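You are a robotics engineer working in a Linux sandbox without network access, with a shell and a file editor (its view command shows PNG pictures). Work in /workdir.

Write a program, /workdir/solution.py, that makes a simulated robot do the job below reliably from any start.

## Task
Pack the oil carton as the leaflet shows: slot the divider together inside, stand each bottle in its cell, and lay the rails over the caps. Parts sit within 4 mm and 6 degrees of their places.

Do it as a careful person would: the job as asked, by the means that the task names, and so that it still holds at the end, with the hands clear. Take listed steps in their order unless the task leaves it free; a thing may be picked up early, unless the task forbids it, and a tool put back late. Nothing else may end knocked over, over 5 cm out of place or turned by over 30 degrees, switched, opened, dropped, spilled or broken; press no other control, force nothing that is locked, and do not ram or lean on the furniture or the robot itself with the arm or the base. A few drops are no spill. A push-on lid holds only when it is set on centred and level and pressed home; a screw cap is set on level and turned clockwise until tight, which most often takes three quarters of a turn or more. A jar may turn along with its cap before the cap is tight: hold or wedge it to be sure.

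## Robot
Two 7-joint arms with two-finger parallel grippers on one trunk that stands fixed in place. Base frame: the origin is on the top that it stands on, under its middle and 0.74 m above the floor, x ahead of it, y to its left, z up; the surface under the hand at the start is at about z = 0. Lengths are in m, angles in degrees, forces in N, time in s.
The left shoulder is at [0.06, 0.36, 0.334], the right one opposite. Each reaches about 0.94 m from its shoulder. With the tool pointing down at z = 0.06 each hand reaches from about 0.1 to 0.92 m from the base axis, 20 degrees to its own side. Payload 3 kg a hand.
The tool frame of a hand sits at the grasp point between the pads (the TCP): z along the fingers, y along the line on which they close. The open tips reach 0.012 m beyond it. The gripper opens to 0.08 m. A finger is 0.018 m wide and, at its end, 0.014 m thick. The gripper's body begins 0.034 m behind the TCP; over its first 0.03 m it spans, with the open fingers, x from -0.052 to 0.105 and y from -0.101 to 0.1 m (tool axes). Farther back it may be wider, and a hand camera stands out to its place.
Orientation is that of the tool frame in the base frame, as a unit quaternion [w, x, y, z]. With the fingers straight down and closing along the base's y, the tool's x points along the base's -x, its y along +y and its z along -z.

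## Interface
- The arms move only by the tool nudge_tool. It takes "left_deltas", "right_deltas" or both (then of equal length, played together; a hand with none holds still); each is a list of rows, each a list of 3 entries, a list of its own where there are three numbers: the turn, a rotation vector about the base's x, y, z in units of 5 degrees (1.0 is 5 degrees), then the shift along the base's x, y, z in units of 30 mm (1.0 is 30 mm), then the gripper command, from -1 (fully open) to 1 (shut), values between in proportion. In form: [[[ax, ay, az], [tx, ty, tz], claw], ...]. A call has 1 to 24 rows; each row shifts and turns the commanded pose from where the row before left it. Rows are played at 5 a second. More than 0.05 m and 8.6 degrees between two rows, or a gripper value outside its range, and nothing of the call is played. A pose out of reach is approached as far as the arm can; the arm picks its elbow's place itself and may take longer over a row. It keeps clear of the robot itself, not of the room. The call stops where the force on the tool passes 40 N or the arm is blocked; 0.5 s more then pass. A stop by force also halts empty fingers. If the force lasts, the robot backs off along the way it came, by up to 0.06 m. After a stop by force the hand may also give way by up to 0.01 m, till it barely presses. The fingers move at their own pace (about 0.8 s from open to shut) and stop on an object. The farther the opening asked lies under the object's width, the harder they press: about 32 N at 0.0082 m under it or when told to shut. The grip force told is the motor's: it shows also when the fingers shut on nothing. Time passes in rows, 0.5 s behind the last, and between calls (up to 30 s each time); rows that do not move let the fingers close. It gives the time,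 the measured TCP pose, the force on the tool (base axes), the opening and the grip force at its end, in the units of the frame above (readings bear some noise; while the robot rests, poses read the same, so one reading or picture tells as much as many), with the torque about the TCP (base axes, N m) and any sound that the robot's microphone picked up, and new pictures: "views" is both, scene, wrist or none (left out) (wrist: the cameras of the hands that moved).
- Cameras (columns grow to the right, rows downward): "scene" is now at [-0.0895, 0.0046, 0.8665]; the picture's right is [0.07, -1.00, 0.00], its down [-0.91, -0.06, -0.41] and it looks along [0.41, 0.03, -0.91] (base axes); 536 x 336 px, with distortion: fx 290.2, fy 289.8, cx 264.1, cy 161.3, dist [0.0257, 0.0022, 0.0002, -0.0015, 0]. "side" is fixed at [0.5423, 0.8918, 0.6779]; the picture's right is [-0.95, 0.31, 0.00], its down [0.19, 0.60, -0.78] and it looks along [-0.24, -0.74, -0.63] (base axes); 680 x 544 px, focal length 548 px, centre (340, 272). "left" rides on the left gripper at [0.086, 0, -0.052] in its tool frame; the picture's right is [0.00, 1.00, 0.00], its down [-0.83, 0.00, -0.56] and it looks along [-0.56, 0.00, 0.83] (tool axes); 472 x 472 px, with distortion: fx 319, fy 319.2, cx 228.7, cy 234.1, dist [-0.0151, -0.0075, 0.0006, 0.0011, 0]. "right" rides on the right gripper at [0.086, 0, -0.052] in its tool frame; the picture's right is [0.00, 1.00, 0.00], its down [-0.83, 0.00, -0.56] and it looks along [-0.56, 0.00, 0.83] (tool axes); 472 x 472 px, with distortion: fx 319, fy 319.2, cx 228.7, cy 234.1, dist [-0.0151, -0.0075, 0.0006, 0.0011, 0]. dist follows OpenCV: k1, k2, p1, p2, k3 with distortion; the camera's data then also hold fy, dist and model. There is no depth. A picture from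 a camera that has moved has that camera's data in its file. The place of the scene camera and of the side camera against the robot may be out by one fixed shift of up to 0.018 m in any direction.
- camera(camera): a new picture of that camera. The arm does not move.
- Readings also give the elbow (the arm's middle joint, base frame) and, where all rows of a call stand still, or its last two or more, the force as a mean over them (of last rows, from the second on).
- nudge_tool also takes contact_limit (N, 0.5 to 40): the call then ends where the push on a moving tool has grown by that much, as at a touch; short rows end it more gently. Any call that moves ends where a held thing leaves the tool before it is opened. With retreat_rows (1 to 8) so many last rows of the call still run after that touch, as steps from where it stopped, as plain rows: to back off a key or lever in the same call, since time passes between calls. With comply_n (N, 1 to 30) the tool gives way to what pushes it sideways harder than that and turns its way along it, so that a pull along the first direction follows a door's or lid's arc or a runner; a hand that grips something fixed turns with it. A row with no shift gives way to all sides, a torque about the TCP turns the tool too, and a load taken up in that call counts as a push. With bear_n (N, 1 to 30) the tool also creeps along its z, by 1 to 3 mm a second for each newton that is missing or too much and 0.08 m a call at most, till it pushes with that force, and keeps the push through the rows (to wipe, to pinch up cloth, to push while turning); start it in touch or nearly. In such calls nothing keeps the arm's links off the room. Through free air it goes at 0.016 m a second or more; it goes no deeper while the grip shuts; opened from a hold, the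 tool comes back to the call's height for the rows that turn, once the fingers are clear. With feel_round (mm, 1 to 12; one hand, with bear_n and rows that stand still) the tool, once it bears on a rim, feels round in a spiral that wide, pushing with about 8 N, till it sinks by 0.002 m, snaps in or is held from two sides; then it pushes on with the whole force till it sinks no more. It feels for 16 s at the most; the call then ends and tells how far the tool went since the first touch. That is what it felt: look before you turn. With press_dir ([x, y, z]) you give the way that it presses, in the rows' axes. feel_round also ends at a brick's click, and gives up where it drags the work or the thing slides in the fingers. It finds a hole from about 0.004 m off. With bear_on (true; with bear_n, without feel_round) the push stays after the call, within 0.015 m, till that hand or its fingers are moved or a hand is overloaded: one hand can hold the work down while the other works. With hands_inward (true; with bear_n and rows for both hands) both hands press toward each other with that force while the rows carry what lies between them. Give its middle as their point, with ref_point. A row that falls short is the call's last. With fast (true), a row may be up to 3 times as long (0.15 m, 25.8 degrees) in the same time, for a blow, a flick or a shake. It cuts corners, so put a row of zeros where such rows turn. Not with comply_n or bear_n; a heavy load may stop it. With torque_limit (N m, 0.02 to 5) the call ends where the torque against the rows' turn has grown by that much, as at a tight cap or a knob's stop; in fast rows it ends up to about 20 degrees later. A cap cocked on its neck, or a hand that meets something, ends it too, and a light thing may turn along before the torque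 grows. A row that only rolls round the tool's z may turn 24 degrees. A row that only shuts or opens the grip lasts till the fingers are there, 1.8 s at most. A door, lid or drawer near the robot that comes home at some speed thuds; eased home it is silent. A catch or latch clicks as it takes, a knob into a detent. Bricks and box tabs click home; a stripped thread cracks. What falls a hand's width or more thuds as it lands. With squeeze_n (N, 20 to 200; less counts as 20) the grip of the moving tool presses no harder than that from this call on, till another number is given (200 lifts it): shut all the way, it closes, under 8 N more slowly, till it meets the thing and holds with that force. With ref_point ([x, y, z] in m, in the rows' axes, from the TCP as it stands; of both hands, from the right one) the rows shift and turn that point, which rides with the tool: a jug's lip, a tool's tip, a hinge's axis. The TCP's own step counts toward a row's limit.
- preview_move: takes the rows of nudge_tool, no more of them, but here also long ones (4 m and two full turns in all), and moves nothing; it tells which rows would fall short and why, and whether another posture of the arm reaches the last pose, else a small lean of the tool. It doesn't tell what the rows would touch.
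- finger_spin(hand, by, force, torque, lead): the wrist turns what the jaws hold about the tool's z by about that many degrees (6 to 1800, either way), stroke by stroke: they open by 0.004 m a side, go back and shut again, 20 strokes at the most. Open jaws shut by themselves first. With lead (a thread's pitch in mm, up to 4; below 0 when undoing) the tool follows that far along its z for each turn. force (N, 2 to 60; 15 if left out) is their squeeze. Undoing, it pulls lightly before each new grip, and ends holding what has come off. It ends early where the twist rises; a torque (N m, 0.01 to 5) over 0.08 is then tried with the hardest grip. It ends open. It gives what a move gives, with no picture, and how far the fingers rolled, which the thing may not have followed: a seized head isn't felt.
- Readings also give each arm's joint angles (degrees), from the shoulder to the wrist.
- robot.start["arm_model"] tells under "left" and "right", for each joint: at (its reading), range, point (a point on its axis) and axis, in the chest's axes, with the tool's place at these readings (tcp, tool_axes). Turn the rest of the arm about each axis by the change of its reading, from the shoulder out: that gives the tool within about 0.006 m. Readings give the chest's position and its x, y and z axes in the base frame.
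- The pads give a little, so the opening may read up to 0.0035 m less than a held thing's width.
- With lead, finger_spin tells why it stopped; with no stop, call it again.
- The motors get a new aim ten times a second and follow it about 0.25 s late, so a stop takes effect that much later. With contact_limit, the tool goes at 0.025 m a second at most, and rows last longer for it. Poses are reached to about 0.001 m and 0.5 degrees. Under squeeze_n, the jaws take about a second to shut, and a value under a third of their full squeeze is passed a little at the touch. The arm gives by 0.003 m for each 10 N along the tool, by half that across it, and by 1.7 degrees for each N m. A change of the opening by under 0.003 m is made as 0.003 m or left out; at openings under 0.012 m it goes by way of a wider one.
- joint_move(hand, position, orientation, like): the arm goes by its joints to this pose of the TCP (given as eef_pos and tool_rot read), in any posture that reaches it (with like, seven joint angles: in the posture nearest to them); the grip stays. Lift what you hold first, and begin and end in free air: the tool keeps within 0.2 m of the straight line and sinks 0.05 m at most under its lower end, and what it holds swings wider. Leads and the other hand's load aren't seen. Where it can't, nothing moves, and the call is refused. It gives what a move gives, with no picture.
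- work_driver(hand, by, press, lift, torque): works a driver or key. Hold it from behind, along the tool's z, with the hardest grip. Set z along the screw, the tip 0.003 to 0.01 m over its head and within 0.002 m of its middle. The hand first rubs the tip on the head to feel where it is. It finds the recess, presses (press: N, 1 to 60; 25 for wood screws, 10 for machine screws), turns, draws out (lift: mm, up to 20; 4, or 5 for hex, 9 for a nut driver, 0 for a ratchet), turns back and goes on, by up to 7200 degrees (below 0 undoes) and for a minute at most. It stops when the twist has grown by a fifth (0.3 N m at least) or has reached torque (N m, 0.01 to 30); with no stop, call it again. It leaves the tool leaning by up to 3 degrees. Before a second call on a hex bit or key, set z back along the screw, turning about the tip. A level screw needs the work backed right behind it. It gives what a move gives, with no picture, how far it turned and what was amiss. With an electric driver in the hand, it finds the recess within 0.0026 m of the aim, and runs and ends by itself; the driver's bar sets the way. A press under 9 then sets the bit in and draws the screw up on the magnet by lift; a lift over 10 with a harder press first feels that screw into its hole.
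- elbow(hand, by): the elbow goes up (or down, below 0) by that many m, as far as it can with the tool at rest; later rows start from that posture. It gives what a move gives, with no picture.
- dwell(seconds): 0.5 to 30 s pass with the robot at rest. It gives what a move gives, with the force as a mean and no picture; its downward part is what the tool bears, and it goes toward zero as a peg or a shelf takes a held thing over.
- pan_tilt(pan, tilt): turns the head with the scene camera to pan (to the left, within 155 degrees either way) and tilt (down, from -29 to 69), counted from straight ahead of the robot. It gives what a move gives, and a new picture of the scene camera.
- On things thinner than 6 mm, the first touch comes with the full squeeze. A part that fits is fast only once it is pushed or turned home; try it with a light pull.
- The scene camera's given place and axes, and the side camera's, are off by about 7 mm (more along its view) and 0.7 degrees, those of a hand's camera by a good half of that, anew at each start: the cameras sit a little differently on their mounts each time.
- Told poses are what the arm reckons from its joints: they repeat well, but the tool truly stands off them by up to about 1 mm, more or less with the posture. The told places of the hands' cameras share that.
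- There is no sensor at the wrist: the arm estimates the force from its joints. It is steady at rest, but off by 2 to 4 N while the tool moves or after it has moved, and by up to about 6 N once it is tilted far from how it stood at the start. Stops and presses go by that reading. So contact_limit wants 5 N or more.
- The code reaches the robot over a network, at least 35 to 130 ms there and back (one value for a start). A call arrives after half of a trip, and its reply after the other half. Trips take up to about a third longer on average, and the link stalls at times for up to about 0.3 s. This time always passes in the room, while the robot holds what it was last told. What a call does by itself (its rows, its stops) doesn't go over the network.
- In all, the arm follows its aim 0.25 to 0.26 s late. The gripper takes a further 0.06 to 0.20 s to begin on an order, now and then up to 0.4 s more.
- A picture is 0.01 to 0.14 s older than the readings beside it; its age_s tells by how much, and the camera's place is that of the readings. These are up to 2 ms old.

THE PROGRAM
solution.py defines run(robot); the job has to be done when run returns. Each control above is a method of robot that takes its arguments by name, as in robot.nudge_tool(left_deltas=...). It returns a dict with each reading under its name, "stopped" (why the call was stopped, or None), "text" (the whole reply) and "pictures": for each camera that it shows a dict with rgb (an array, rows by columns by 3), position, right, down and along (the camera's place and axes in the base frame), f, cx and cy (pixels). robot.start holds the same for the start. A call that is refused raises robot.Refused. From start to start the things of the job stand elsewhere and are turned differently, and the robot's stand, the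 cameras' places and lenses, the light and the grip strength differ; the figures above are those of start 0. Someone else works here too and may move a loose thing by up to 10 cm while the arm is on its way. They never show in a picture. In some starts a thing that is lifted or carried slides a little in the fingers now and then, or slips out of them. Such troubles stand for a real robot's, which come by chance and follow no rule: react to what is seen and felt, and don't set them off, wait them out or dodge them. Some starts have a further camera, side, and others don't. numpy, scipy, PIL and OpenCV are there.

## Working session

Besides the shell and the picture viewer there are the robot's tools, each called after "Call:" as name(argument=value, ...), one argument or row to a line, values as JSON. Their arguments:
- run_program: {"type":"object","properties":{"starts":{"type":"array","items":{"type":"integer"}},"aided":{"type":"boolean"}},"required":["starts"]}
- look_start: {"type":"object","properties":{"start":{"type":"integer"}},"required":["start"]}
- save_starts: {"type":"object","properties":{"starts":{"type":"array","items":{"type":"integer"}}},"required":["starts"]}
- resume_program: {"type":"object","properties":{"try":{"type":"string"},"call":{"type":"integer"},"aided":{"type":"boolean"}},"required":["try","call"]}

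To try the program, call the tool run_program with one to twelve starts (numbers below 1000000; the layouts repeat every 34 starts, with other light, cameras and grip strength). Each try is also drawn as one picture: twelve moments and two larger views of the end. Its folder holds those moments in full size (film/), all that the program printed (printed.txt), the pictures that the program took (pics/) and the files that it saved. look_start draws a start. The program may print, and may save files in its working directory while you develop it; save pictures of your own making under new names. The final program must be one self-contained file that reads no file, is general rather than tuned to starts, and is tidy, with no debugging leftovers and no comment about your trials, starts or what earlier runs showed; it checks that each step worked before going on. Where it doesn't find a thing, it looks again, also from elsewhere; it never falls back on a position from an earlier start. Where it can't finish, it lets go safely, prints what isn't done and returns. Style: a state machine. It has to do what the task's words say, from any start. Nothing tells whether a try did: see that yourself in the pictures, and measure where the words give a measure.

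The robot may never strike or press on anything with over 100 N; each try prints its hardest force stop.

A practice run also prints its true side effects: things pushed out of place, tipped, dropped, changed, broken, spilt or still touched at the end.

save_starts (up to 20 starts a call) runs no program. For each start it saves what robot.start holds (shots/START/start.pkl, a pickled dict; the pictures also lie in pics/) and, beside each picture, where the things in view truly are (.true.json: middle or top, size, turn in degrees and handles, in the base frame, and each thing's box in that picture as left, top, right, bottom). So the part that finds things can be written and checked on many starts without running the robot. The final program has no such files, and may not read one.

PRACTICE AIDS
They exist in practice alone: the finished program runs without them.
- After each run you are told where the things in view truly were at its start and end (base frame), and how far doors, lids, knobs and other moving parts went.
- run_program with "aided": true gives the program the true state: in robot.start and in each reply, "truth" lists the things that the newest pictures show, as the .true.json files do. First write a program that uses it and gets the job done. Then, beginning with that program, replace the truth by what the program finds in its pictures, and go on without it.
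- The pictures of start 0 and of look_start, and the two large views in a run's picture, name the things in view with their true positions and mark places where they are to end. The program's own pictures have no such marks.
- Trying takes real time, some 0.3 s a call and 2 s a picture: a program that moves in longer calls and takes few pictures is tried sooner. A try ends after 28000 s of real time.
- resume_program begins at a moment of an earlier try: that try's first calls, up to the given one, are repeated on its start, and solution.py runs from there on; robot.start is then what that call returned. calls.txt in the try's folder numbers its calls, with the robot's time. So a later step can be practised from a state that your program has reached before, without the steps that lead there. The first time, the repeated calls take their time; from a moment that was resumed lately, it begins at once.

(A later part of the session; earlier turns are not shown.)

```bash
cd /workdir && wc -l src/*.py && python ev.py 19
```

```text
   128 src/a_base.py
   304 src/b_view.py
   452 src/c_find.py
   176 src/d_arm.py
   170 src/e_plan.py
   374 src/f_scene.py
   187 src/g_crew.py
   434 src/h_job.py
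  2225 total
170 v9:survey:bbbbgggglloooorrrsss v25:stop(short touch) v26:held:short[0.96, -1.37, 0.34, 1.27] v31:held:short[0.97, 0.33, -3.49, -0.19] v32:held:short[0.95, 0.06, -3.38, -0.0] v96:aside:orange

171 v9:survey:bbbbgggglloooorrrsss v42:stop(blue nudge_tool {'stopped': 'stopped in row 5 (right hand): the held thing left the tool; the commanded pose i) v42:LOST blue [360.7 17.5 172.8] 0.0 v44:SURVEY v104:aside:orange v112:held:orange[0.5, 0.0, 0.0, 0.0] v113:aside:orange v139:aside:rail

172 v9:survey:bbbbgggglloooorrrsss v78:aside:green v79:SURVEY v85:aside:green v86:SURVEY v92:aside:green v135:sight:rail[-2.66, 0.55, -5.58] v135:SURVEY v148:aside:rail v152:held:rail[1.0, 12.5, -27.52, -30.39] v153:held:rail[1.0, 12.08, -28.28, -30.46] v153:stop(rail touch)

173 v9:survey:bbbbgggglloooorrrsss v74:aside:green v81:stop(green nudge_tool {'stopped': 'stopped in row 4 (left hand): the held thing left the tool; the commanded pose is) v81:LOST green [275.5 -99.2 156.6] 0.0 v83:SURVEY v102:stop(orange nudge_tool {'stopped': 'stopped in row 5 (left hand): the held thing left the tool; the commanded pose is) v102:LOST orange [ 81.1 -60.2 172.1] 0.0 v104:SURVEY v115:aside:orange v136:BADLY SEATED orange v142:held:rail[0.98, -0.69, -2.22, 3.17] v143:held:rail[0.98, -0.75, -1.96, 2.89]

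175 v9:survey:bbbgggglloooorrrsss v13:held:long[0.93, 0.15, -6.35, -0.14] v14:held:long[0.96, 0.08, -6.3, -0.09] v57:NO PLAN blue 0 v57:SURVEY v92:held:orange[0.64, 0.0, 0.0, 0.0] v103:stop(orange nudge_tool {'stopped': 'stopped in row 5 (left hand): the held thing left the tool; the commanded pose is) v103:LOST orange [ 278.2 -322.5 167.2] 0.0 v105:SURVEY v136:aside:rail v141:held:rail[1.0, -1.15, -5.03, 4.33] v142:held:rail[1.0, -1.4, -5.38, 4.69]

176 v9:survey:bbbbgggglloooorrrsss v43:stop(blue touch) v74:aside:green v106:sight:rail[-2.69, 89.81, 0.9] v106:SURVEY v126:aside:rail

181 v9:survey:bbbbgggglloooorrrsss v37:held:short[0.85, 7.76, -2.18, -0.05] v37:stop(short touch) v38:held:short[0.95, -7.16, -1.46, 7.38] v39:held:short[0.95, -7.22, -1.43, 7.41] v41:held:short[0.96, -7.17, -1.46, 7.41] v42:held:short[0.95, -7.11, -1.49, 7.41] v70:aside:green v73:stop(green nudge_tool {'stopped': 'stopped in row 4 (right hand): the held thing left the tool; the commanded pose i) v73:LOST green [ 445.5 -248.5 156.3] 0.0 v75:SURVEY v81:aside:green v142:stop(rail touch) v142:SURVEY v150:stop(rail touch) v150:SURVEY v158:stop(rail touch) v158:SURVEY v166:stop(rail touch) v166:SURVEY v172:aside:rail v176:held:rail[1.0, -0.43, -2.94, 2.05] v177:held:rail[1.0, -0.45, -2.96, 2.09] v179:stop(rail touch) v179:SURVEY v187:stop(rail touch) v187:SURVEY v195:stop(rail touch) v195:SURVEY

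184 v9:survey:bbbbgggglloooorrrsss v58:aside:blue v91:held:orange[0.57, 0.0, 0.0, 0.0] v104:aside:orange

185 v9:survey:bbbbgggglloooorrrsss v100:aside:orange v124:aside:rail v128:held:rail[1.0, 6.1, -13.96, -14.63] v129:held:rail[1.0, 6.07, -13.85, -15.02]

193 v9:survey:bbbbgggglloooorrrsss v78:aside:green v102:aside:orange

198 v10:survey:bbbbgggglloooorrrsss v34:SURVEY v53:stop(short joint_move {'stopped': 'stopped (left hand): the held thing left the tool; the commanded pose is now the ) v53:LOST short [349.5 584.2 464.3] 0.0 v55:SURVEY v63:sight:short[-0.03, 13.52, 2.62] v68:SURVEY v80:sight:short[-0.04, -12.54, -3.5] v80:NO PLAN short 0 v80:SURVEY v87:sight:short[-0.03, 17.31, -0.53] v87:NO PLAN short 0 v87:SURVEY v94:sight:short[-0.05, -1.55, 3.63] v94:NO PLAN short 0 v94:SURVEY v101:sight:short[0.04, -2.53, -1.14] v101:NO PLAN short 0 v101:SURVEY v108:sight:short[-0.01, -3.5, -2.41] v108:NO PLAN short 0 v108:SURVEY v122:sight:short[-0.07, -4.89, -1.23] v122:NO PLAN short 0 v122:SURVEY v129:sight:short[0.01, 14.05, 1.4] v129:NO PLAN short 0 v129:SURVEY v136:sight:short[-0.02, -0.26, -3.63] v136:NO PLAN short 0 v136:SURVEY

200 v10:survey:bbbbgggglloooorrrsss v38:stop(short touch) v94:aside:orange
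```

```bash
cd /workdir && cat src/a_base.py src/d_arm.py src/e_plan.py
```

```text
"""Packs the oil carton: two long strips, three short strips, twelve bottles, three rails.

Everything is found and measured with the two wrist cameras. Lengths are in metres and
angles in degrees. A "spot" is (x, y, yaw) on the table; a "pose" is a 4 x 4 matrix.
"""
import copy
import itertools
from dataclasses import dataclass, field, replace
from enum import Enum, auto
from functools import cached_property

import cv2
import numpy as np
from scipy.ndimage import gaussian_filter1d
from scipy.sparse.csgraph import dijkstra
from scipy.spatial.transform import Rotation

# ---------------------------------------------------------------- the parts

CARTON = np.array([0.2126, 0.1516, 0.076])
CARTON_WALL = 0.003
CARTON_FLOOR = 0.006
CELL_PITCH = 0.049
STRIP_LENGTH = {"long": 0.205, "short": 0.144}
STRIP_HEIGHT = 0.062
STRIP_THICKNESS = 0.003
FLUTE_PITCH = {"long": 0.00777, "short": 0.007655}
FLUTE_CREST = np.array([0.0, -0.00075])
FLUTE_STEP = 0.0005
TOP_SLOTS = {"long": (-CELL_PITCH, 0.0, CELL_PITCH), "short": ()}
RACK_ORDER = ("short", "short", "short", "long", "long")
RACK = np.array([0.128, 0.19, 0.02])
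RACK_PITCH = 0.035
RACK_TOP = 0.070
RAIL = np.array([0.190, 0.031, 0.0173])
RAIL_WALL = 0.003
BOTTLE_HEIGHT, BOTTLE_RADIUS, BOTTLE_SHOULDER = 0.095, 0.020, 0.059
CAP_HEIGHT, CAP_RADIUS = 0.020, 0.011
LABEL = (0.0185, 0.0427)
COLOURS = ("blue", "green", "orange")
LEAFLET = np.array([0.302, 0.42])
LEAFLET_LEAN, LEAFLET_FOOT = 60.0, 0.0047
NEAREST_WALL, NARROWEST_TABLE = 0.69, 0.44
TABLE = ((-0.12, -0.86), (0.74, 0.80))

# Weights on white-balanced RGB that make the named surface stand out from the table.
TINTS = {
    "blue": (-1.2, 0.0, 1.2),
    "green": (-1.1, 2.2, -1.1),
    "orange": (0.87, 0.0, -0.87),
    "card": (2.2, 0.0, -2.2),
    "paper": (2.5, 0.0, -2.0),
}

# ---------------------------------------------------------------- the robot

HANDS = ("left", "right")
FULL_OPENING = 0.08
PAD_GIVE = 0.0006
CAMERA_PLACE = np.array([0.0864, 0.0, -0.052])
CAMERA_PITCH = 34.25
MOUNT_SPREAD = (0.004, 0.004, 0.004, 0.3, 0.3, 0.3)
UP = np.array([0.0, 0.0, 1.0])


# ---------------------------------------------------------------- geometry

def turn(vector):
    """Rotation matrix of a rotation vector in degrees."""
    return Rotation.from_rotvec(vector, degrees=True).as_matrix()


def turn_vector(matrix):
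    return Rotation.from_matrix(matrix).as_rotvec(degrees=True)


def pose(place=(0, 0, 0), axes=None):
    result = np.eye(4)
    result[:3, 3] = place
    if axes is not None:
        result[:3, :3] = axes
    return result


def spot_pose(spot, z=0.0):
    c, s = np.cos(np.radians(spot[2])), np.sin(np.radians(spot[2]))
    return np.array([[c, -s, 0, spot[0]], [s, c, 0, spot[1]], [0, 0, 1, z], [0, 0, 0, 1.0]])


def pose_spot(frame):
    return np.array([frame[0, 3], frame[1, 3], np.degrees(np.arctan2(frame[1, 0], frame[0, 0]))])


def tool_pose(place, yaw=0.0, tilt=0.0):
    """Fingers down, camera towards the robot; tilt swings the camera's view towards the vertical."""
    return pose(place, turn([0, 0, yaw]) @ turn([0, tilt, 0]) @ np.diag([-1.0, 1.0, -1.0]))


def shifted(frame, by):
    return pose(frame[:3, 3] + by, frame[:3, :3])


def inverse(frame):
    return pose(-frame[:3, :3].T @ frame[:3, 3], frame[:3, :3].T)


def apply(frame, points):
    return np.asarray(points) @ frame[:3, :3].T + frame[:3, 3]


def wrap(angle, period=360.0):
    return (angle + period / 2) % period - period / 2


def unit(vectors):
    return vectors / np.maximum(np.linalg.norm(vectors, axis=-1, keepdims=True), 1e-12)


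def lattice(*values):
    return np.array(list(itertools.product(*values)), float)


def camera_mount(error):
    """Pose of a wrist camera in its tool frame, given its shift and turn from the drawing."""
    c, s = np.cos(np.radians(CAMERA_PITCH)), np.sin(np.radians(CAMERA_PITCH))
    drawn = np.array([[0, 1, 0], [-c, 0, -s], [-s, 0, c]]).T
    return pose(CAMERA_PLACE + error[:3], turn(error[3:]) @ drawn)


# ---------------------------------------------------------------- the arms

class Chain:
    """Kinematics of one arm, for many postures at once."""

    EASY = np.array([0, 0, 0, 120, 0, 70, -45.0])
    STIFFNESS = np.array([0.3, 0.3, 1.0, 0.0, 0.5, 0.2, 0.02]) / 60 ** 2

    def __init__(self, start, hand):
        model = start["arm_model"][hand]
        chest = pose(start["chest position"], np.array(start["chest axes"]).T)
        self.at = np.array(model["at"])
        self.low, self.high = np.array(model["range"]).T
        self.points = apply(chest, model["point"])
        self.axes = unit(np.array(model["axis"])) @ chest[:3, :3].T
        self.tool = chest @ pose(model["tcp"], Rotation.from_matrix(np.array(model["tool_axes"]).T).as_matrix())
        self.shoulder = self.points[0]
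        self.cross = np.cross(np.eye(3), self.axes[:, None])

    def forward(self, joints):
        """Tool poses, and a point on and the direction of every joint's axis."""
        angles = np.radians(np.atleast_2d(joints) - self.at)[..., None, None]
        turns = np.eye(3) + np.sin(angles) * self.cross + (1 - np.cos(angles)) * (self.cross @ self.cross)
        link = np.tile(np.eye(4), (len(turns), 1, 1))
        points, axes = np.zeros((2, len(turns), 7, 3))
        for i in range(7):
            points[:, i] = link[:, :3, :3] @ self.points[i] + link[:, :3, 3]
            axes[:, i] = link[:, :3, :3] @ self.axes[i]
            link[:, :3, :3] = link[:, :3, :3] @ turns[:, i]
            link[:, :3, 3] = points[:, i] - link[:, :3, :3] @ self.points[i]
        return link @ self.tool, points, axes

    def overrun(self, joints, margin):
        return np.maximum(0, joints - self.high + margin) - np.maximum(0, self.low + margin - joints)

    def strain(self, joints):
        """Cost of a posture: far from the easy one, or near the joints' limits."""
        return (self.STIFFNESS * (joints - self.EASY) ** 2 + (self.overrun(joints, 15) / 10) ** 2).sum(-1)

    def solve(self, goals, seed=None, swing=0.0):
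        """Postures for the goal poses, and whether they reach them. swing leans the elbow sideways."""
        wanted = self.EASY + (0, 0, swing, 0, 0, 0, 0)
        if seed is None:
            seed = np.tile(wanted, (len(goals), 1))
            wrist = goals[:, :3, 3] - 0.21 * goals[:, :3, 2] - self.shoulder
            bearing = -np.degrees(np.arctan2(wrist[:, 1], wrist[:, 0]))
            yaw = np.degrees(np.arctan2(-goals[:, 0, 1], goals[:, 1, 1]))
            seed[:, 0], seed[:, 6] = bearing - swing, wrap(yaw + bearing - wanted[6]) + wanted[6]
        joints, miss = np.array(seed, float), np.zeros(len(goals))
        busy = np.arange(len(goals))
        for _ in range(40):
            q = joints[busy]
            tools, points, axes = self.forward(q)
            twist = Rotation.from_matrix(goals[busy, :3, :3] @ tools[:, :3, :3].swapaxes(1, 2)).as_rotvec()
            error = np.c_[goals[busy, :3, 3] - tools[:, :3, 3], 0.3 * twist]
            slopes = np.radians(np.concatenate([np.cross(axes, tools[:, None, :3, 3] - points), 0.3 * axes], 2))
            over = self.overrun(q, 12)
            weights = self.STIFFNESS + 0.02 * (over != 0) + 3e-4
            pull = 1e6 * slopes @ error[..., None] - (self.STIFFNESS * (q - wanted) + 0.02 * over)[..., None]
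            step = np.linalg.solve(1e6 * slopes @ slopes.swapaxes(1, 2) + weights[..., None] * np.eye(7), pull)[..., 0]
            size = np.abs(step).max(1)
            joints[busy] += step * np.minimum(1, 15 / np.maximum(size, 1e-9))[:, None]
            miss[busy] = np.linalg.norm(error, axis=1)
            busy = busy[size > 0.1]
            if not len(busy):
                break
        return joints, (miss < 0.002) & ~self.overrun(joints, 2).any(1)

    def balls(self, joints):
        """Tool poses, and balls (centres, radii) that cover the shoulder and the links."""
        tools, points, axes = self.forward(joints)
        shoulder, elbow, wrist = points[:, 1], points[:, 3], points[:, 4]
        forearm = wrist + axes[:, 4] * ((elbow - wrist) * axes[:, 4]).sum(1, keepdims=True)
        balls = [(shoulder + k * axes[:, 1], 0.068) for k in (-0.06, 0.06)]
        balls += [(shoulder + k * (points[:, 2] - shoulder), 0.065) for k in (0.3, 0.55, 0.8)]
        balls += [(elbow + k * axes[:, 3], 0.068) for k in (-0.045, 0.045)]
        balls += [(forearm + k * (wrist - forearm), 0.063) for k in (0.2, 0.4, 0.6, 0.8)]
        balls += [(wrist + k * axes[:, 5], 0.06) for k in (-0.06, 0.0, 0.06)]
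        balls += [(tools[:, :3, 3] - k * tools[:, :3, 2], 0.05) for k in (0.15, 0.2, 0.25)]
        return tools, np.stack([centre for centre, _ in balls], 1), np.array([radius for _, radius in balls])


class Arm:
    """One arm with its gripper and camera."""

    def __init__(self, robot, name):
        self.robot, self.name = robot, name
        self.side = 1 if name == "left" else -1
        self.chain = Chain(robot.start, name)
        self.eye = Eye()
        self.camera_offsets = []
        self.barred, self.bumps = [], []
        self.parked = self.chain.solve(tool_pose((0.27, self.side * 0.64, 0.42), self.side * 20)[None])[0][0]
        self.claw = -1.0
        self.load = None
        self.read(robot.start)

    def read(self, reply):
        w, x, y, z = reply[f"{self.name}_tool_rot"]
        self.tool = pose(reply[f"{self.name}_eef_pos"], Rotation.from_quat([x, y, z, w]).as_matrix())
        self.joints = np.array(reply[f"{self.name}_joint angles"])
        self.opening = reply[f"{self.name}_opening"]
        self.stopped = reply.get("stopped")

    def is_at(self, goal, within=0.004):
        return (np.linalg.norm(goal[:3, 3] - self.tool[:3, 3]) < within
                and np.linalg.norm(turn_vector(goal[:3, :3] @ self.tool[:3, :3].T)) < 2)

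    def lost_load(self):
        return self.load is not None and not self.load.fits(self.opening)

    def load_hulls(self):
        return [] if self.load is None else [apply(self.tool, self.load.points())]

    def play(self, rows, **options):
        for first in range(0, len(rows), 24):
            self.read(self.robot.nudge_tool(**{f"{self.name}_deltas": rows[first:first + 24]}, **options))
            if self.stopped:
                break

    def rows(self, goals, step):
        rows = []
        for start, goal in zip((self.tool,) + goals, goals):
            shift, twist = goal[:3, 3] - start[:3, 3], turn_vector(goal[:3, :3] @ start[:3, :3].T)
            count = int(max(np.linalg.norm(shift) / step, np.linalg.norm(twist) / 6)) + 1
            rows += [[(twist / count / 5).tolist(), (shift / count / 0.03).tolist(), self.claw]] * count
        return rows

    def can_slide(self, goal):
        """Tells whether the arm can go straight to the goal; if not, its present posture is barred."""
        reply = self.robot.preview_move(**{f"{self.name}_deltas": self.rows((goal,), 0.02)})
        if reply.get(f"{self.name} hand would fall short"):
            self.barred.append(self.joints)
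            return False
        return True

    def slide(self, *goals, step=0.025, opening=None, **options):
        """Moves along straight lines through the goal poses; tells whether the last was reached."""
        if opening is not None:
            self.claw = 1 - 2 * opening / FULL_OPENING
        self.play(self.rows(goals, step), **options)
        return not self.stopped and self.is_at(goals[-1])

    def rise_to(self, z, opening=None):
        return self.slide(shifted(self.tool, max(0.0, z - self.tool[2, 3]) * UP), opening=opening)

    def grip(self, opening, **options):
        self.claw = 1 - 2 * opening / FULL_OPENING
        self.play([[[0.0] * 3, [0.0] * 3, self.claw]] * 2, **options)

    def swing(self, joints):
        """Goes by the joints to a posture; tells whether its pose was reached."""
        goal = self.chain.forward(joints)[0][0]
        x, y, z, w = Rotation.from_matrix(goal[:3, :3]).as_quat().tolist()
        try:
            self.read(self.robot.joint_move(hand=self.name, position=goal[:3, 3].tolist(),
                                            orientation=[w, x, y, z], like=joints.tolist()))
        except self.robot.Refused:
            self.barred.append(joints)
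            return False
        return self.is_at(goal, 0.008)

    def look(self):
        return logged(self, self._look())  #D
    def _look(self):  #D
        """A new picture. The camera's told pose is a second reading of the tool's; the two are averaged."""
        picture = self.robot.camera(camera=self.name)["pictures"][self.name]
        axes = Rotation.from_matrix(np.c_[picture["right"], picture["down"], picture["along"]]).as_matrix()
        told = pose(picture["position"], axes) @ inverse(camera_mount(np.zeros(6)))
        self.camera_offsets.append(told[:3, 3] - self.tool[:3, 3])
        shift = self.camera_offsets[-1] - np.mean(self.camera_offsets, axis=0)
        twist = turn_vector(told[:3, :3] @ self.tool[:3, :3].T)
        self.tool = pose(self.tool[:3, 3] + shift / 2, turn(twist / 2) @ self.tool[:3, :3])
        return View(picture, self.eye, self.tool, self.opening)


# ---------------------------------------------------------------- keeping clear

@dataclass
class Block:
    """A box about the origin of a frame, or a cylinder round its z if rounded."""
    frame: np.ndarray
    size: tuple
    rounded: bool = False
    margin: float = 0.003

    def distance(self, points):
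        x, y, z = np.abs(apply(inverse(self.frame), points)).T
        half = np.array(self.size) / 2
        gaps = np.stack([np.hypot(x, y) - half[0], z - half[2]] if self.rounded else [x - half[0], y - half[1], z - half[2]])
        return np.linalg.norm(np.maximum(gaps, 0), axis=0) + np.minimum(gaps.max(0), 0) - self.margin

    def bounds(self):
        reach = np.abs(self.frame[:3, :3]) @ self.size / 2
        return self.frame[:3, 3] - reach, self.frame[:3, 3] + reach


def standing(frame, size, at=(0, 0, 0), **options):
    """A block that stands on the point at of a frame."""
    return Block(frame @ pose(np.add(at, (0, 0, size[2] / 2))), size, **options)


def hand_points(opening):
    """Points on the gripper's body, camera and fingers, in the tool frame."""
    across = np.linspace(-0.1, 0.1, 15)
    return np.vstack([lattice((-0.021, 0, 0.021), across, (-0.034,)),
                      lattice((-0.023,), across, (-0.047, -0.06)),
                      lattice((-0.026, 0.026), across[::2], (-0.073, -0.105)),
                      lattice((-0.031, -0.042), (-0.018, -0.006, 0.006, 0.018), (-0.044,)),
                      lattice((-0.053,), (-0.018, -0.006, 0.006, 0.018), (-0.044, -0.056, -0.069, -0.082)),
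                      lattice((0.04, 0.055, 0.07, 0.085, 0.1), (-0.019, 0, 0.019), (-0.044,)),
                      lattice((0.113,), (-0.019, 0, 0.019), (-0.06, -0.08)),
                      *(hull for side in (-1, 1) for hull in finger_hulls(opening, side))])


FIXED_BLOCKS = [
    Block(pose((0.3, 0, -0.05)), (1.4, 2.4, 0.1), margin=-0.004),
    Block(pose((0.3, -0.96, 0.5)), (1.4, 0.2, 1.2)),
    Block(pose((-0.42, 0, 0.5)), (0.2, 2.4, 1.2)),
    standing(pose(), (0.1, 0.1, 0.05), rounded=True, margin=0.008),
    standing(pose((-0.018, 0, 0)), (0.165, 0.058, 0.083), margin=0.004),
    standing(pose((0, 0, 0.08), turn([0, -6.5, 0])), (0.036, 0.036, 0.85), rounded=True, margin=0.02),
] + [block for y in (-0.36, 0.36) for block in (
    standing(pose((0.06, y, 0)), (0.135, 0.135, 0.3), rounded=True, margin=0.012),
    standing(pose((0.02, y, 0)), (0.23, 0.19, 0.025), margin=0.005),
    standing(pose((0.02, y, 0)), (0.22, 0.15, 0.1), margin=0.005))]

ROOMY = 0.03


def is_like(joints, posture):
    return (np.abs(joints - posture) < (8, 8, 8, 8, 12, 12, 25)).all(1)


class Space:
    """Tells how much room one arm has among the blocks and beside the other arm."""

    def __init__(self, arm, other_chain, other_joints, blocks):
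        self.arm, self.blocks = arm, FIXED_BLOCKS + blocks
        tools, centres, radii = other_chain.balls(other_joints)
        hand = apply(tools[0], [(0, -0.06, -0.06), (0, 0.06, -0.06), (0.07, 0, -0.06), (0, 0, -0.02)])
        self.other = np.vstack([centres[0], hand]), np.r_[radii, [0.06] * len(hand)] + 0.035

    def room(self, joints, carried):
        """Smallest gap in each posture, up to ROOMY, with the given points fixed to the tool."""
        tools, centres, radii = self.arm.chain.balls(joints)
        hand = carried @ tools[:, :3, :3].swapaxes(1, 2) + tools[:, None, :3, 3]
        points = np.concatenate([hand, centres[:, 5:]], 1)
        sizes = np.r_[np.zeros(len(carried)), radii[5:]]
        low, high = points - sizes[:, None] - 0.05, points + sizes[:, None] + 0.05
        lowest, highest = low.min(1), high.max(1)
        gaps = np.full(points.shape[:2], ROOMY)
        for block in self.blocks:
            first, last = block.bounds()
            rows = np.flatnonzero(((lowest < last) & (highest > first)).all(1))
            i, j = np.nonzero(((low[rows] < last) & (high[rows] > first)).all(2))
            gaps[rows[i], j] = np.minimum(gaps[rows[i], j], block.distance(points[rows[i], j]) - sizes[j])
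        gaps = gaps.min(1)
        for centre, radius in zip(*self.other):
            rows = np.flatnonzero(((lowest < centre + radius) & (highest > centre - radius)).all(1))
            gaps[rows] = np.minimum(gaps[rows], (np.linalg.norm(points[rows] - centre, axis=2) - sizes).min(1) - radius)
        outer = np.r_[:len(carried), len(carried) + 6:len(sizes)]
        for k in (0, 1):
            own = np.linalg.norm(points[:, outer] - centres[:, k, None], axis=2) - sizes[outer] - radii[k]
            gaps = np.minimum(gaps, own.min(1))
        return gaps

    def is_clear(self, points):
        return all(block.distance(points.reshape(-1, 3)).min() > 0 for block in self.blocks)

    def cost(self, joints, carried):
        """Cost of postures; infinite where they would touch something or are like one that went wrong."""
        room = self.room(joints, carried)
        for posture in self.arm.barred + self.arm.bumps:
            room[is_like(joints, posture)] = 0
        return np.where(room > 0, self.arm.chain.strain(joints) + 3 * np.exp(-np.maximum(room, 0) / 0.005), np.inf)

    def rate(self, stops, carried, swings=(0.0,)):
        """Costs of going through rows of poses, and the postures at the last of them."""
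        best, postures = np.full(len(stops[0]), np.inf), np.zeros((len(stops[0]), 7))
        for swing in swings:
            total, joints = np.zeros(len(best)), None
            for goals, points in zip(stops, carried):
                alive = np.flatnonzero(np.isfinite(total))
                if not len(alive):
                    break
                solved, reached = self.arm.chain.solve(goals[alive], None if joints is None else joints[alive], swing)
                joints = np.zeros_like(postures)
                joints[alive] = solved
                total[alive[~reached]] = np.inf
                if reached.any():
                    total[alive[reached]] += self.cost(solved[reached], points)
            better = total < best
            best[better], postures[better] = total[better], joints[better]
        return best, postures

    def stations(self, goal, carried):
        """Postures with plenty of room, above and beside the present one, the goal and the middle between them."""
        seeds = np.repeat(np.linspace(self.arm.joints, goal, 3), 18, axis=0)
        tools = self.arm.chain.forward(seeds)[0]
        out = tools[:, :2, 3] - self.arm.chain.shoulder[:2]
        easy = self.arm.chain.shoulder[:2] + unit(out) * np.clip(np.linalg.norm(out, axis=1, keepdims=True), 0.36, 0.55)
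        easy[:, 0] = np.clip(easy[:, 0], 0.2, 0.48)
        tools[:, :2, 3] += np.tile([(0, 0), (0.12, 0), (-0.12, 0), (0, 0.12), (0, -0.12), (0, 0)], (9, 1))
        tools[5::6, :2, 3] = easy[5::6]
        tools[:, 2, 3] = np.maximum(tools[:, 2, 3] + 0.02, np.tile(np.repeat((0.0, 0.29, 0.39), 6), 3))
        joints, reached = self.arm.chain.solve(tools, seeds)
        return joints[reached & np.isfinite(self.cost(joints, carried)) & (self.room(joints, carried) > 0.012)]

    def leg_room(self, start, goal, carried):
        """Room along the straight way in joint space, less where joint_move would not take that way."""
        joints = np.linspace(start, goal, int(np.abs(goal - start).max() / 2.5) + 3)
        places = self.arm.chain.forward(joints)[0][:, :3, 3]
        way = unit(places[-1] - places[0])
        stray = np.linalg.norm(np.cross(places - places[0], way), axis=1).max()
        sink = places[[0, -1], 2].min() - places[:, 2].min()
        room = self.room(joints, carried)
        for posture in self.arm.bumps:
            room[is_like(joints, posture)] = 0
        steps = np.arange(len(joints))
        allowed = np.minimum(0.008, np.minimum(room[0] + 0.001 * (steps - 2), room[-1] + 0.001 * (steps[::-1] - 2)))
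        return min((room - allowed).min(), 0.18 - stray, 0.04 - sink)

    def route(self, goal, carried):
        """Postures to go through to the goal, or None where no way is clear."""
        if self.leg_room(self.arm.joints, goal, carried) >= 0:
            return [goal]
        nodes = np.vstack([self.arm.joints, goal, self.stations(goal, carried)])
        lengths = np.abs(nodes[:, None] - nodes).max(-1) + 25
        clear = set()
        for _ in range(250):
            distances, before = dijkstra(lengths, indices=1, return_predecessors=True)
            if np.isinf(distances[0]):
                break
            way = [0]
            while way[-1] != 1:
                way.append(before[way[-1]])
            for leg in zip(way, way[1:]):
                if leg not in clear and self.leg_room(*nodes[list(leg)], carried) < 0:
                    lengths[leg] = lengths[leg[::-1]] = np.inf
                    break
                clear.add(leg)
            else:
                return list(nodes[way[1:]])
        return None
```

```bash
cd /workdir && cat src/f_scene.py
```

```text
# ---------------------------------------------------------------- what is known of the table

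@dataclass(eq=False)
class Slot:
    """A place in the carton, given in the carton's frame."""
    kind: str
    frame: np.ndarray
    filled: bool = False
    tries: int = 0


@dataclass(eq=False)
class Part:
    """A part that is not packed yet. Its frame lies under its middle, x along its length.

    slot is given for a part that sits badly in that slot.
    """
    kind: str
    frame: np.ndarray
    rack_index: int = None
    slot: Slot = None
    failures: int = 0
    set_aside: bool = False


def leaflet_slots():
    """The places of all parts, in the leaflet's order."""
    def slot(kind, x, y, z=CARTON_FLOOR, yaw=0):
        return Slot(kind, spot_pose((x * CELL_PITCH, y * CELL_PITCH, yaw), z))
    rail_z = CARTON_FLOOR + BOTTLE_HEIGHT + RAIL_WALL - RAIL[2]
    return ([slot("long", 0, y) for y in (-0.5, 0.5)]
            + [slot("short", x, 0, yaw=90) for x in (0, -1, 1)]
            + [slot("blue", x, y) for x in (-1.5, 1.5) for y in (-1, 1)]
            + [slot("green", x, y) for x in (-0.5, 0.5) for y in (-1, 1)]
            + [slot("orange", x, 0) for x in (-1.5, -0.5, 0.5, 1.5)]
            + [slot("rail", 0, y, rail_z) for y in (0, -1, 1)])


def part_size(kind):
    if kind in COLOURS:
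        return np.array([2 * BOTTLE_RADIUS, 2 * BOTTLE_RADIUS, BOTTLE_HEIGHT])
    return RAIL if kind == "rail" else np.array([STRIP_LENGTH[kind], STRIP_THICKNESS, STRIP_HEIGHT])


def part_blocks(kind, frame):
    if kind in COLOURS:
        return [standing(frame, (2 * radius, 2 * radius, height), rounded=True, margin=0.004)
                for radius, height in ((BOTTLE_RADIUS, BOTTLE_SHOULDER + 0.007), (CAP_RADIUS, BOTTLE_HEIGHT))]
    return [standing(frame, part_size(kind), margin=0.002)]


def part_points(kind):
    if kind in COLOURS:
        return bottle_hull()[::2]
    length, width, height = part_size(kind)
    return lattice(np.linspace(-length / 2, length / 2, 9), (-width / 2, width / 2), (0, height))


def part_hull(kind, frame):
    return apply(frame, part_points(kind))


class Scene:
    def __init__(self):
        self.carton = self.rack = self.leaflet = None
        self.wall = NEAREST_WALL
        self.racked = list(range(len(RACK_ORDER)))
        self.loose = []
        self.slots = leaflet_slots()

    def frame_of(self, slot):
        return spot_pose(self.carton) @ slot.frame

    def move_carton(self, spot):
        """Takes the carton's new spot; it looks the same after half a turn, so its ends are kept."""
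        yaw = spot[2] if self.carton is None else self.carton[2] + wrap(spot[2] - self.carton[2], 180)
        self.carton = np.r_[spot[:2], yaw]

    def carton_hull(self):
        return apply(spot_pose(self.carton), box_corners(CARTON))

    def in_carton(self, frame):
        return (np.abs((inverse(spot_pose(self.carton)) @ frame)[:2, 3]) < CARTON[:2] / 2).all()

    def in_rack(self, frame):
        return self.rack is not None and (np.abs((inverse(spot_pose(self.rack)) @ frame)[:2, 3]) < RACK[:2] / 2).all()

    def cell_at(self, frame):
        """The bottle's slot in which the frame lies, or None."""
        return next((slot for slot in self.slots if slot.kind in COLOURS
                     and np.linalg.norm((self.frame_of(slot) - frame)[:2, 3]) < 0.012), None)

    def next_slot(self):
        return next((slot for slot in self.slots if not slot.filled), None)

    def misses(self, kind):
        """Tells whether fewer parts of the kind are known than their empty slots need."""
        return sum(part.kind == kind for part in self.loose) < sum(slot.kind == kind and not slot.filled for slot in self.slots)

    def packed(self, kinds):
        return [slot for slot in self.slots if slot.filled and slot.kind in kinds]

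    def top_layer(self):
        """The packed rails, and the packed bottles that have no rail over them."""
        rails = self.packed(("rail",))
        bare = [slot for slot in self.packed(COLOURS) if all(rail.frame[1, 3] != slot.frame[1, 3] for rail in rails)]
        return [Part(slot.kind, self.frame_of(slot), slot=slot) for slot in rails + bare]

    def packed_hulls(self):
        """Hulls of the packed parts that stand out over the carton's rim."""
        cap = np.vstack([ring(CAP_RADIUS, BOTTLE_HEIGHT), ring(CAP_RADIUS, CARTON[2] - CARTON_FLOOR)])
        return ([apply(self.frame_of(slot), cap) for slot in self.packed(COLOURS)]
                + [part_hull("rail", self.frame_of(slot)) for slot in self.packed(("rail",))])

    def take(self, part):
        self.loose.remove(part)
        self.racked = [i for i in self.racked if i != part.rack_index]

    def settle(self, part):
        """Counts a part that lies in its slot as packed."""
        self.take(part)
        part.slot.filled = True

    def leave(self, part):
        self.loose.append(part)
        if part.rack_index is not None:
            self.racked.append(part.rack_index)

    def blocks(self, without=None):
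        blocks = [standing(pose((self.wall + 0.1, 0, 0)), (0.2, 2.4, 1.2), margin=0.015)]
        if self.leaflet is None:
            blocks += [standing(pose((0.35, 0, 0)), (0.7, 1.8, 0.1)), standing(pose((0.66, 0, 0)), (0.2, 1.8, 0.27))]
        else:
            blocks += [standing(leaflet_frame(self.leaflet), (LEAFLET[0], width, depth), (LEAFLET[0] / 2, 0, -depth), margin=0.007)
                       for width, depth in ((LEAFLET[1], 0.01), (LEAFLET[1] - 0.06, 0.12))]
        if self.carton is not None:
            frame, (length, width, height) = spot_pose(self.carton), CARTON
            for side in (-1, 1):
                blocks += [standing(frame, (0.012, width, height), (side * (length / 2 - 0.006), 0, 0)),
                           standing(frame, (length, 0.012, height), (0, side * (width / 2 - 0.006), 0))]
        if self.rack is not None:
            blocks.append(standing(spot_pose(self.rack), RACK))
        for part in self.loose:
            if part is not without:
                blocks += part_blocks(part.kind, part.frame)
        for slot in self.slots:
            if slot.filled:
                blocks += part_blocks(slot.kind, self.frame_of(slot))
        return blocks

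    def free_frames(self, part):
        """Frames on the table at which the part would lie well clear of everything, the roomiest first."""
        blocks = FIXED_BLOCKS[1:] + self.blocks(part) + [standing(spot_pose(self.carton), CARTON)]
        yaws = (0,) if part.kind in COLOURS else range(0, 180, 30)
        leftmost = max([NARROWEST_TABLE - 0.1, self.carton[1], self.rack[1]] + [other.frame[1, 3] for other in self.loose])
        frames = np.array([spot_pose(spot) for spot in lattice(np.arange(0.2, 0.56, 0.025), np.arange(-0.6, leftmost, 0.025), yaws)])
        points = part_points(part.kind)[::2] @ frames[:, :3, :3].swapaxes(1, 2) + frames[:, None, :3, 3]
        gaps = np.min([block.distance(points.reshape(-1, 3)).reshape(len(frames), -1).min(1) for block in blocks], axis=0)
        return [frames[i] for i in np.argsort(-gaps) if gaps[i] > 0.025]


# ---------------------------------------------------------------- choosing grips

@dataclass
class Hold:
    """A pose of the tool in a part's frame. The penalty is added to the cost when the part is to go into the carton."""
    frame: np.ndarray
    cost: float
    penalty: float = 0.0


@dataclass
class Handling:
    """How one kind of part is handled."""
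    holds: list
    turns: tuple        # yaws under which the part looks the same
    drops: tuple        # heights over its seat at which it may be let go
    hover: float        # height of its foot while it is carried
    opening: float      # opening to take it
    release: float      # opening to let it go
    width: tuple        # range of the opening while it is held
    engaged: float      # height over its seat under which it finds its own way down
    clasp: float = 0.0  # opening asked while it is held
    squeeze: float = 200


def handling(kind):
    if kind in COLOURS:
        tilts = ((10, 0), (0, 0.1), (20, 0.6), (30, 2), (45, 5), (60, 7), (75, 9), (90, 11),
                 (-12, 2), (-25, 5), (-40, 7), (-50, 8), (-60, 10), (-75, 11), (-90, 11))
        holds = [Hold(tool_pose((0, 0, 0.087), 0, tilt), cost) for tilt, cost in tilts]
        return Handling(holds, tuple(range(0, 360, 15)), (0.0008,), 0.118, 0.042, 0.031, (0.015, 0.025), 0.02)
    if kind == "rail":
        tilts = ((10, 0), (0, 0.3), (20, 0.8), (28, 1.8), (34, 3), (-12, 3), (45, 7))
        places = ((0.015, 0), (0.0, 1), (0.035, 2), (0.055, 8), (0.075, 10), (-0.02, 10), (-0.05, 12), (-0.075, 14))
        holds = [Hold(tool_pose((-along, 0, RAIL[2] - 0.0008), 0, tilt), cost + 40 * abs(along - 0.015), penalty)
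                 for tilt, cost in tilts for along, penalty in places]
        return Handling(holds, (0, 180), (0.0008,), 0.16, 0.042, 0.039, (0.0278, 0.034), 0.005, 0.0265, 20)
    tilts = ((15, 0), (8, 0.6), (0, 1.2), (24, 1.5), (33, 3))
    holds = [Hold(tool_pose((0, 0, STRIP_HEIGHT - depth), 0, tilt), cost + extra)
             for tilt, cost in tilts for depth, extra in ((0.003, 0), (0.0, 0.4))]
    return Handling(holds, (0, 180), (0.001, 0.005, 0.01), 0.118, 0.022, 0.014, (0.0008, 0.005), 0.03)


@dataclass
class Option:
    """A way to stand over a part or a place: the part's frame, the hold, and the posture after the shift lift."""
    cost: float
    frame: np.ndarray
    hold: int
    opening: float
    joints: np.ndarray
    drop: float
    lift: np.ndarray


@dataclass
class Move:
    """One part's way to a slot of the carton or, without a slot, to a free frame on the table."""
    cost: float
    arm: Arm
    part: Part
    pick: Option
    goal: np.ndarray
    slot: Slot = None
    place: Option = None
    attempts: int = 0
    tried: list = field(default_factory=list)


SWINGS = ((0.0,), (-45.0, 45.0), (-80.0, 80.0))
EFFORTS = [(swings, slant) for swings in SWINGS[:2] for slant in (0.0, 0.08)] + [(SWINGS[2], 0.0)]
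EASY_COST = 8.0
HARD_COST = 12.0
STANDOFF = 0.035 * UP


def options(space, kind, frame, holds, opening, drops=(0.0,), swings=(0.0,), slant=0.0):
    """All ways in which the arm can take or leave a part at the frame, the cheapest first.

    With a slant, the hand hovers that much farther from its shoulder instead of straight over the part.
    """
    how = handling(kind)
    combos = list(itertools.product(range(len(holds)), how.turns, drops))
    frames = [frame @ spot_pose((0, 0, yaw)) for _, yaw, _ in combos]
    low = np.array([shifted(f, drop * UP) @ holds[i] for f, (i, _, drop) in zip(frames, combos)])
    outward = slant * unit(frame[:2, 3] - space.arm.chain.shoulder[:2])
    lifts = np.array([(*outward, how.hover - frame[2, 3] - drop) for _, _, drop in combos])
    ways = np.linspace(STANDOFF, lifts, 3) if slant else [lifts]
    stops = [low] + [np.array([shifted(tool, by) for tool, by in zip(low, way)]) for way in ways]
    costs, joints = space.rate(stops, [hand_points(opening)] * len(ways) + [hand_points(FULL_OPENING)], swings)
    found = [Option(2 * cost / len(stops) + 80 * drop + 15 * slant, f, i, opening, q, drop, lift)
             for cost, f, (i, _, drop), q, lift in zip(costs, frames, combos, joints, lifts)
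             if np.isfinite(cost) and (not slant or space.is_clear(part_hull(kind, f) + np.linspace(STANDOFF, lift, 8)[:, None]))]
    return sorted(found, key=lambda option: option.cost)


def travel(start, goal):
    return np.abs(np.subtract(goal, start)).max(-1) / 100


def cheapest(moves):
    return min((move for move in moves if move is not None), key=lambda move: move.cost, default=None)


class Planner:
    """Chooses the part, the arm, the grip and the posture for each move."""

    def __init__(self, arms, scene):
        self.arms, self.scene = arms, scene

    def space(self, arm, without=None):
        """The arm's room while the other arm is parked."""
        other = self.arms[arm is self.arms[0]]
        return Space(arm, other.chain, other.parked, self.scene.blocks(without))

    def moves(self, arm, part, goals, swings=(0.0,), slant=0.0):
        """The arm's ways of taking the part to the goals, which are frames with a cost of their own."""
        how = handling(part.kind)
        holds, space = [hold.frame for hold in how.holds], self.space(arm, part)
        opening = how.release if self.scene.in_carton(part.frame) else how.opening
        picks = options(space, part.kind, part.frame, holds, opening, swings=swings, slant=slant)[:60]
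        used = sorted({pick.hold for pick in picks})
        for goal, extra in goals if picks else ():
            places = options(space, part.kind, goal, [holds[i] for i in used], how.release, how.drops, swings)
            for pick in picks:
                rest = [place.cost + travel(pick.joints, place.joints) for place in places if used[place.hold] == pick.hold]
                if rest:
                    hold = how.holds[pick.hold]
                    cost = pick.cost + min(rest) + 0.7 * travel(arm.joints, pick.joints) + 2 * part.failures
                    yield Move(cost + extra + hold.cost + hold.penalty * self.scene.in_carton(goal), arm, part, pick, goal)

    def best_move(self, parts, goals):
        """The cheapest move of one of the parts to one of the goals, or None."""
        best = None
        for effort in EFFORTS if goals else ():
            best = cheapest([best] + [move for arm in self.arms for part in parts for move in self.moves(arm, part, goals, *effort)])
            if best is not None and best.cost < EASY_COST + goals[0][1]:
                break
        return best

    def spare_goals(self, part, away_from=()):
        """Free frames, each with the cost of taking the part from there to a slot of its kind; the cheapest first."""
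        slot = next(slot for slot in self.scene.slots if slot.kind == part.kind and not slot.filled)
        tried, goals = [], []
        for frame in self.scene.free_frames(part):
            out = [np.linalg.norm(frame[:2, 3] - arm.chain.shoulder[:2]) for arm in self.arms]
            crowded = any(np.linalg.norm(frame[:2, 3] - other[:2, 3]) < 0.22 for other in away_from)
            known = any((np.abs(wrap(pose_spot(frame) - spot, 180)) < (0.11, 0.11, 50)).all() for spot in tried)
            if 0.33 < min(out) < 0.55 and not crowded and not known:
                tried.append(pose_spot(frame))
                move = cheapest(move for arm in self.arms for move in
                                self.moves(arm, Part(part.kind, frame), [(self.scene.frame_of(slot), 0)]))
                if move is not None:
                    goals.append((frame, move.cost))
                if len(tried) == 24:
                    break
        return sorted(goals, key=lambda goal: goal[1])[:12]

    def lying_goals(self, part):
        """Handy frames for a fallen bottle that can't be stood up from where it lies."""
        frames = [on_side((*frame[:2, 3], yaw)) for frame, _ in self.spare_goals(part)[:4] for yaw in (90, 180, 270)]
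        return [(frame, 0) for frame in frames if self.space(self.arms[0], part).is_clear(part_hull(part.kind, frame))]

    def plan(self, slot, parts):
        """The next move towards filling the slot with one of the parts. What would get hemmed in is taken first."""
        urgent = [part for part in self.scene.loose if slot.kind in COLOURS and self.gets_hemmed_in(part)]
        for part in sorted(urgent, key=lambda part: part in parts):
            move = self.fetch(slot, [part]) if part in parts else self.best_move([part], self.spare_goals(part))
            move = move or self.clear_around([part])
            if move is not None:
                return move
        return self.fetch(slot, parts) or self.clear_around(parts)

    def fetch(self, slot, parts):
        """The move that takes one of the parts straight to the slot or, if that is hard, to a handier place first."""
        move = self.best_move(parts, [(self.scene.frame_of(slot), 0)])
        if move is not None:
            move.slot = slot
        movable = [part for part in parts if part.kind not in STRIP_LENGTH and (move is None or not part.set_aside)]
        if movable and (move is None or move.cost > HARD_COST):
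            move = cheapest([move, self.best_move(movable, self.spare_goals(movable[0]))])
        fallen = [part for part in movable if not is_upright(part.frame) and not part.set_aside]
        if move is None and fallen:
            move = self.best_move(fallen[:1], self.lying_goals(fallen[0]))
        return move

    def gets_hemmed_in(self, part):
        """Tells whether the part stands so near the carton that it could hardly be taken once that is full."""
        full = copy.copy(self.scene)
        if part.slot is not None or part.set_aside or np.linalg.norm(part.frame[:2, 3] - full.carton[:2]) > 0.25:
            return False
        full.loose, full.slots = [], [replace(slot, filled=True) for slot in full.slots]
        how, later = handling(part.kind), Planner(self.arms, full)
        holds = [hold.frame for hold in how.holds if hold.cost < EASY_COST]
        picks = (pick for swings in SWINGS for arm in self.arms
                 for pick in options(later.space(arm), part.kind, part.frame, holds, how.opening, swings=swings))
        return not any(pick.cost < HARD_COST for pick in picks)

    def clear_around(self, parts):
        """A move that takes the nearest loose neighbour of the parts out of their way, or None."""
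        def distance(other):
            return min(np.linalg.norm(other.frame[:2, 3] - part.frame[:2, 3]) for part in parts)

        frames = [part.frame for part in parts] + [spot_pose(self.scene.carton)]
        for other in sorted(self.scene.loose, key=distance):
            if 0 < distance(other) < 0.25 and other.kind not in STRIP_LENGTH and other.slot is None and not other.set_aside:
                move = self.best_move([other], self.spare_goals(other, frames))
                if move is not None:
                    return move
        return None
```

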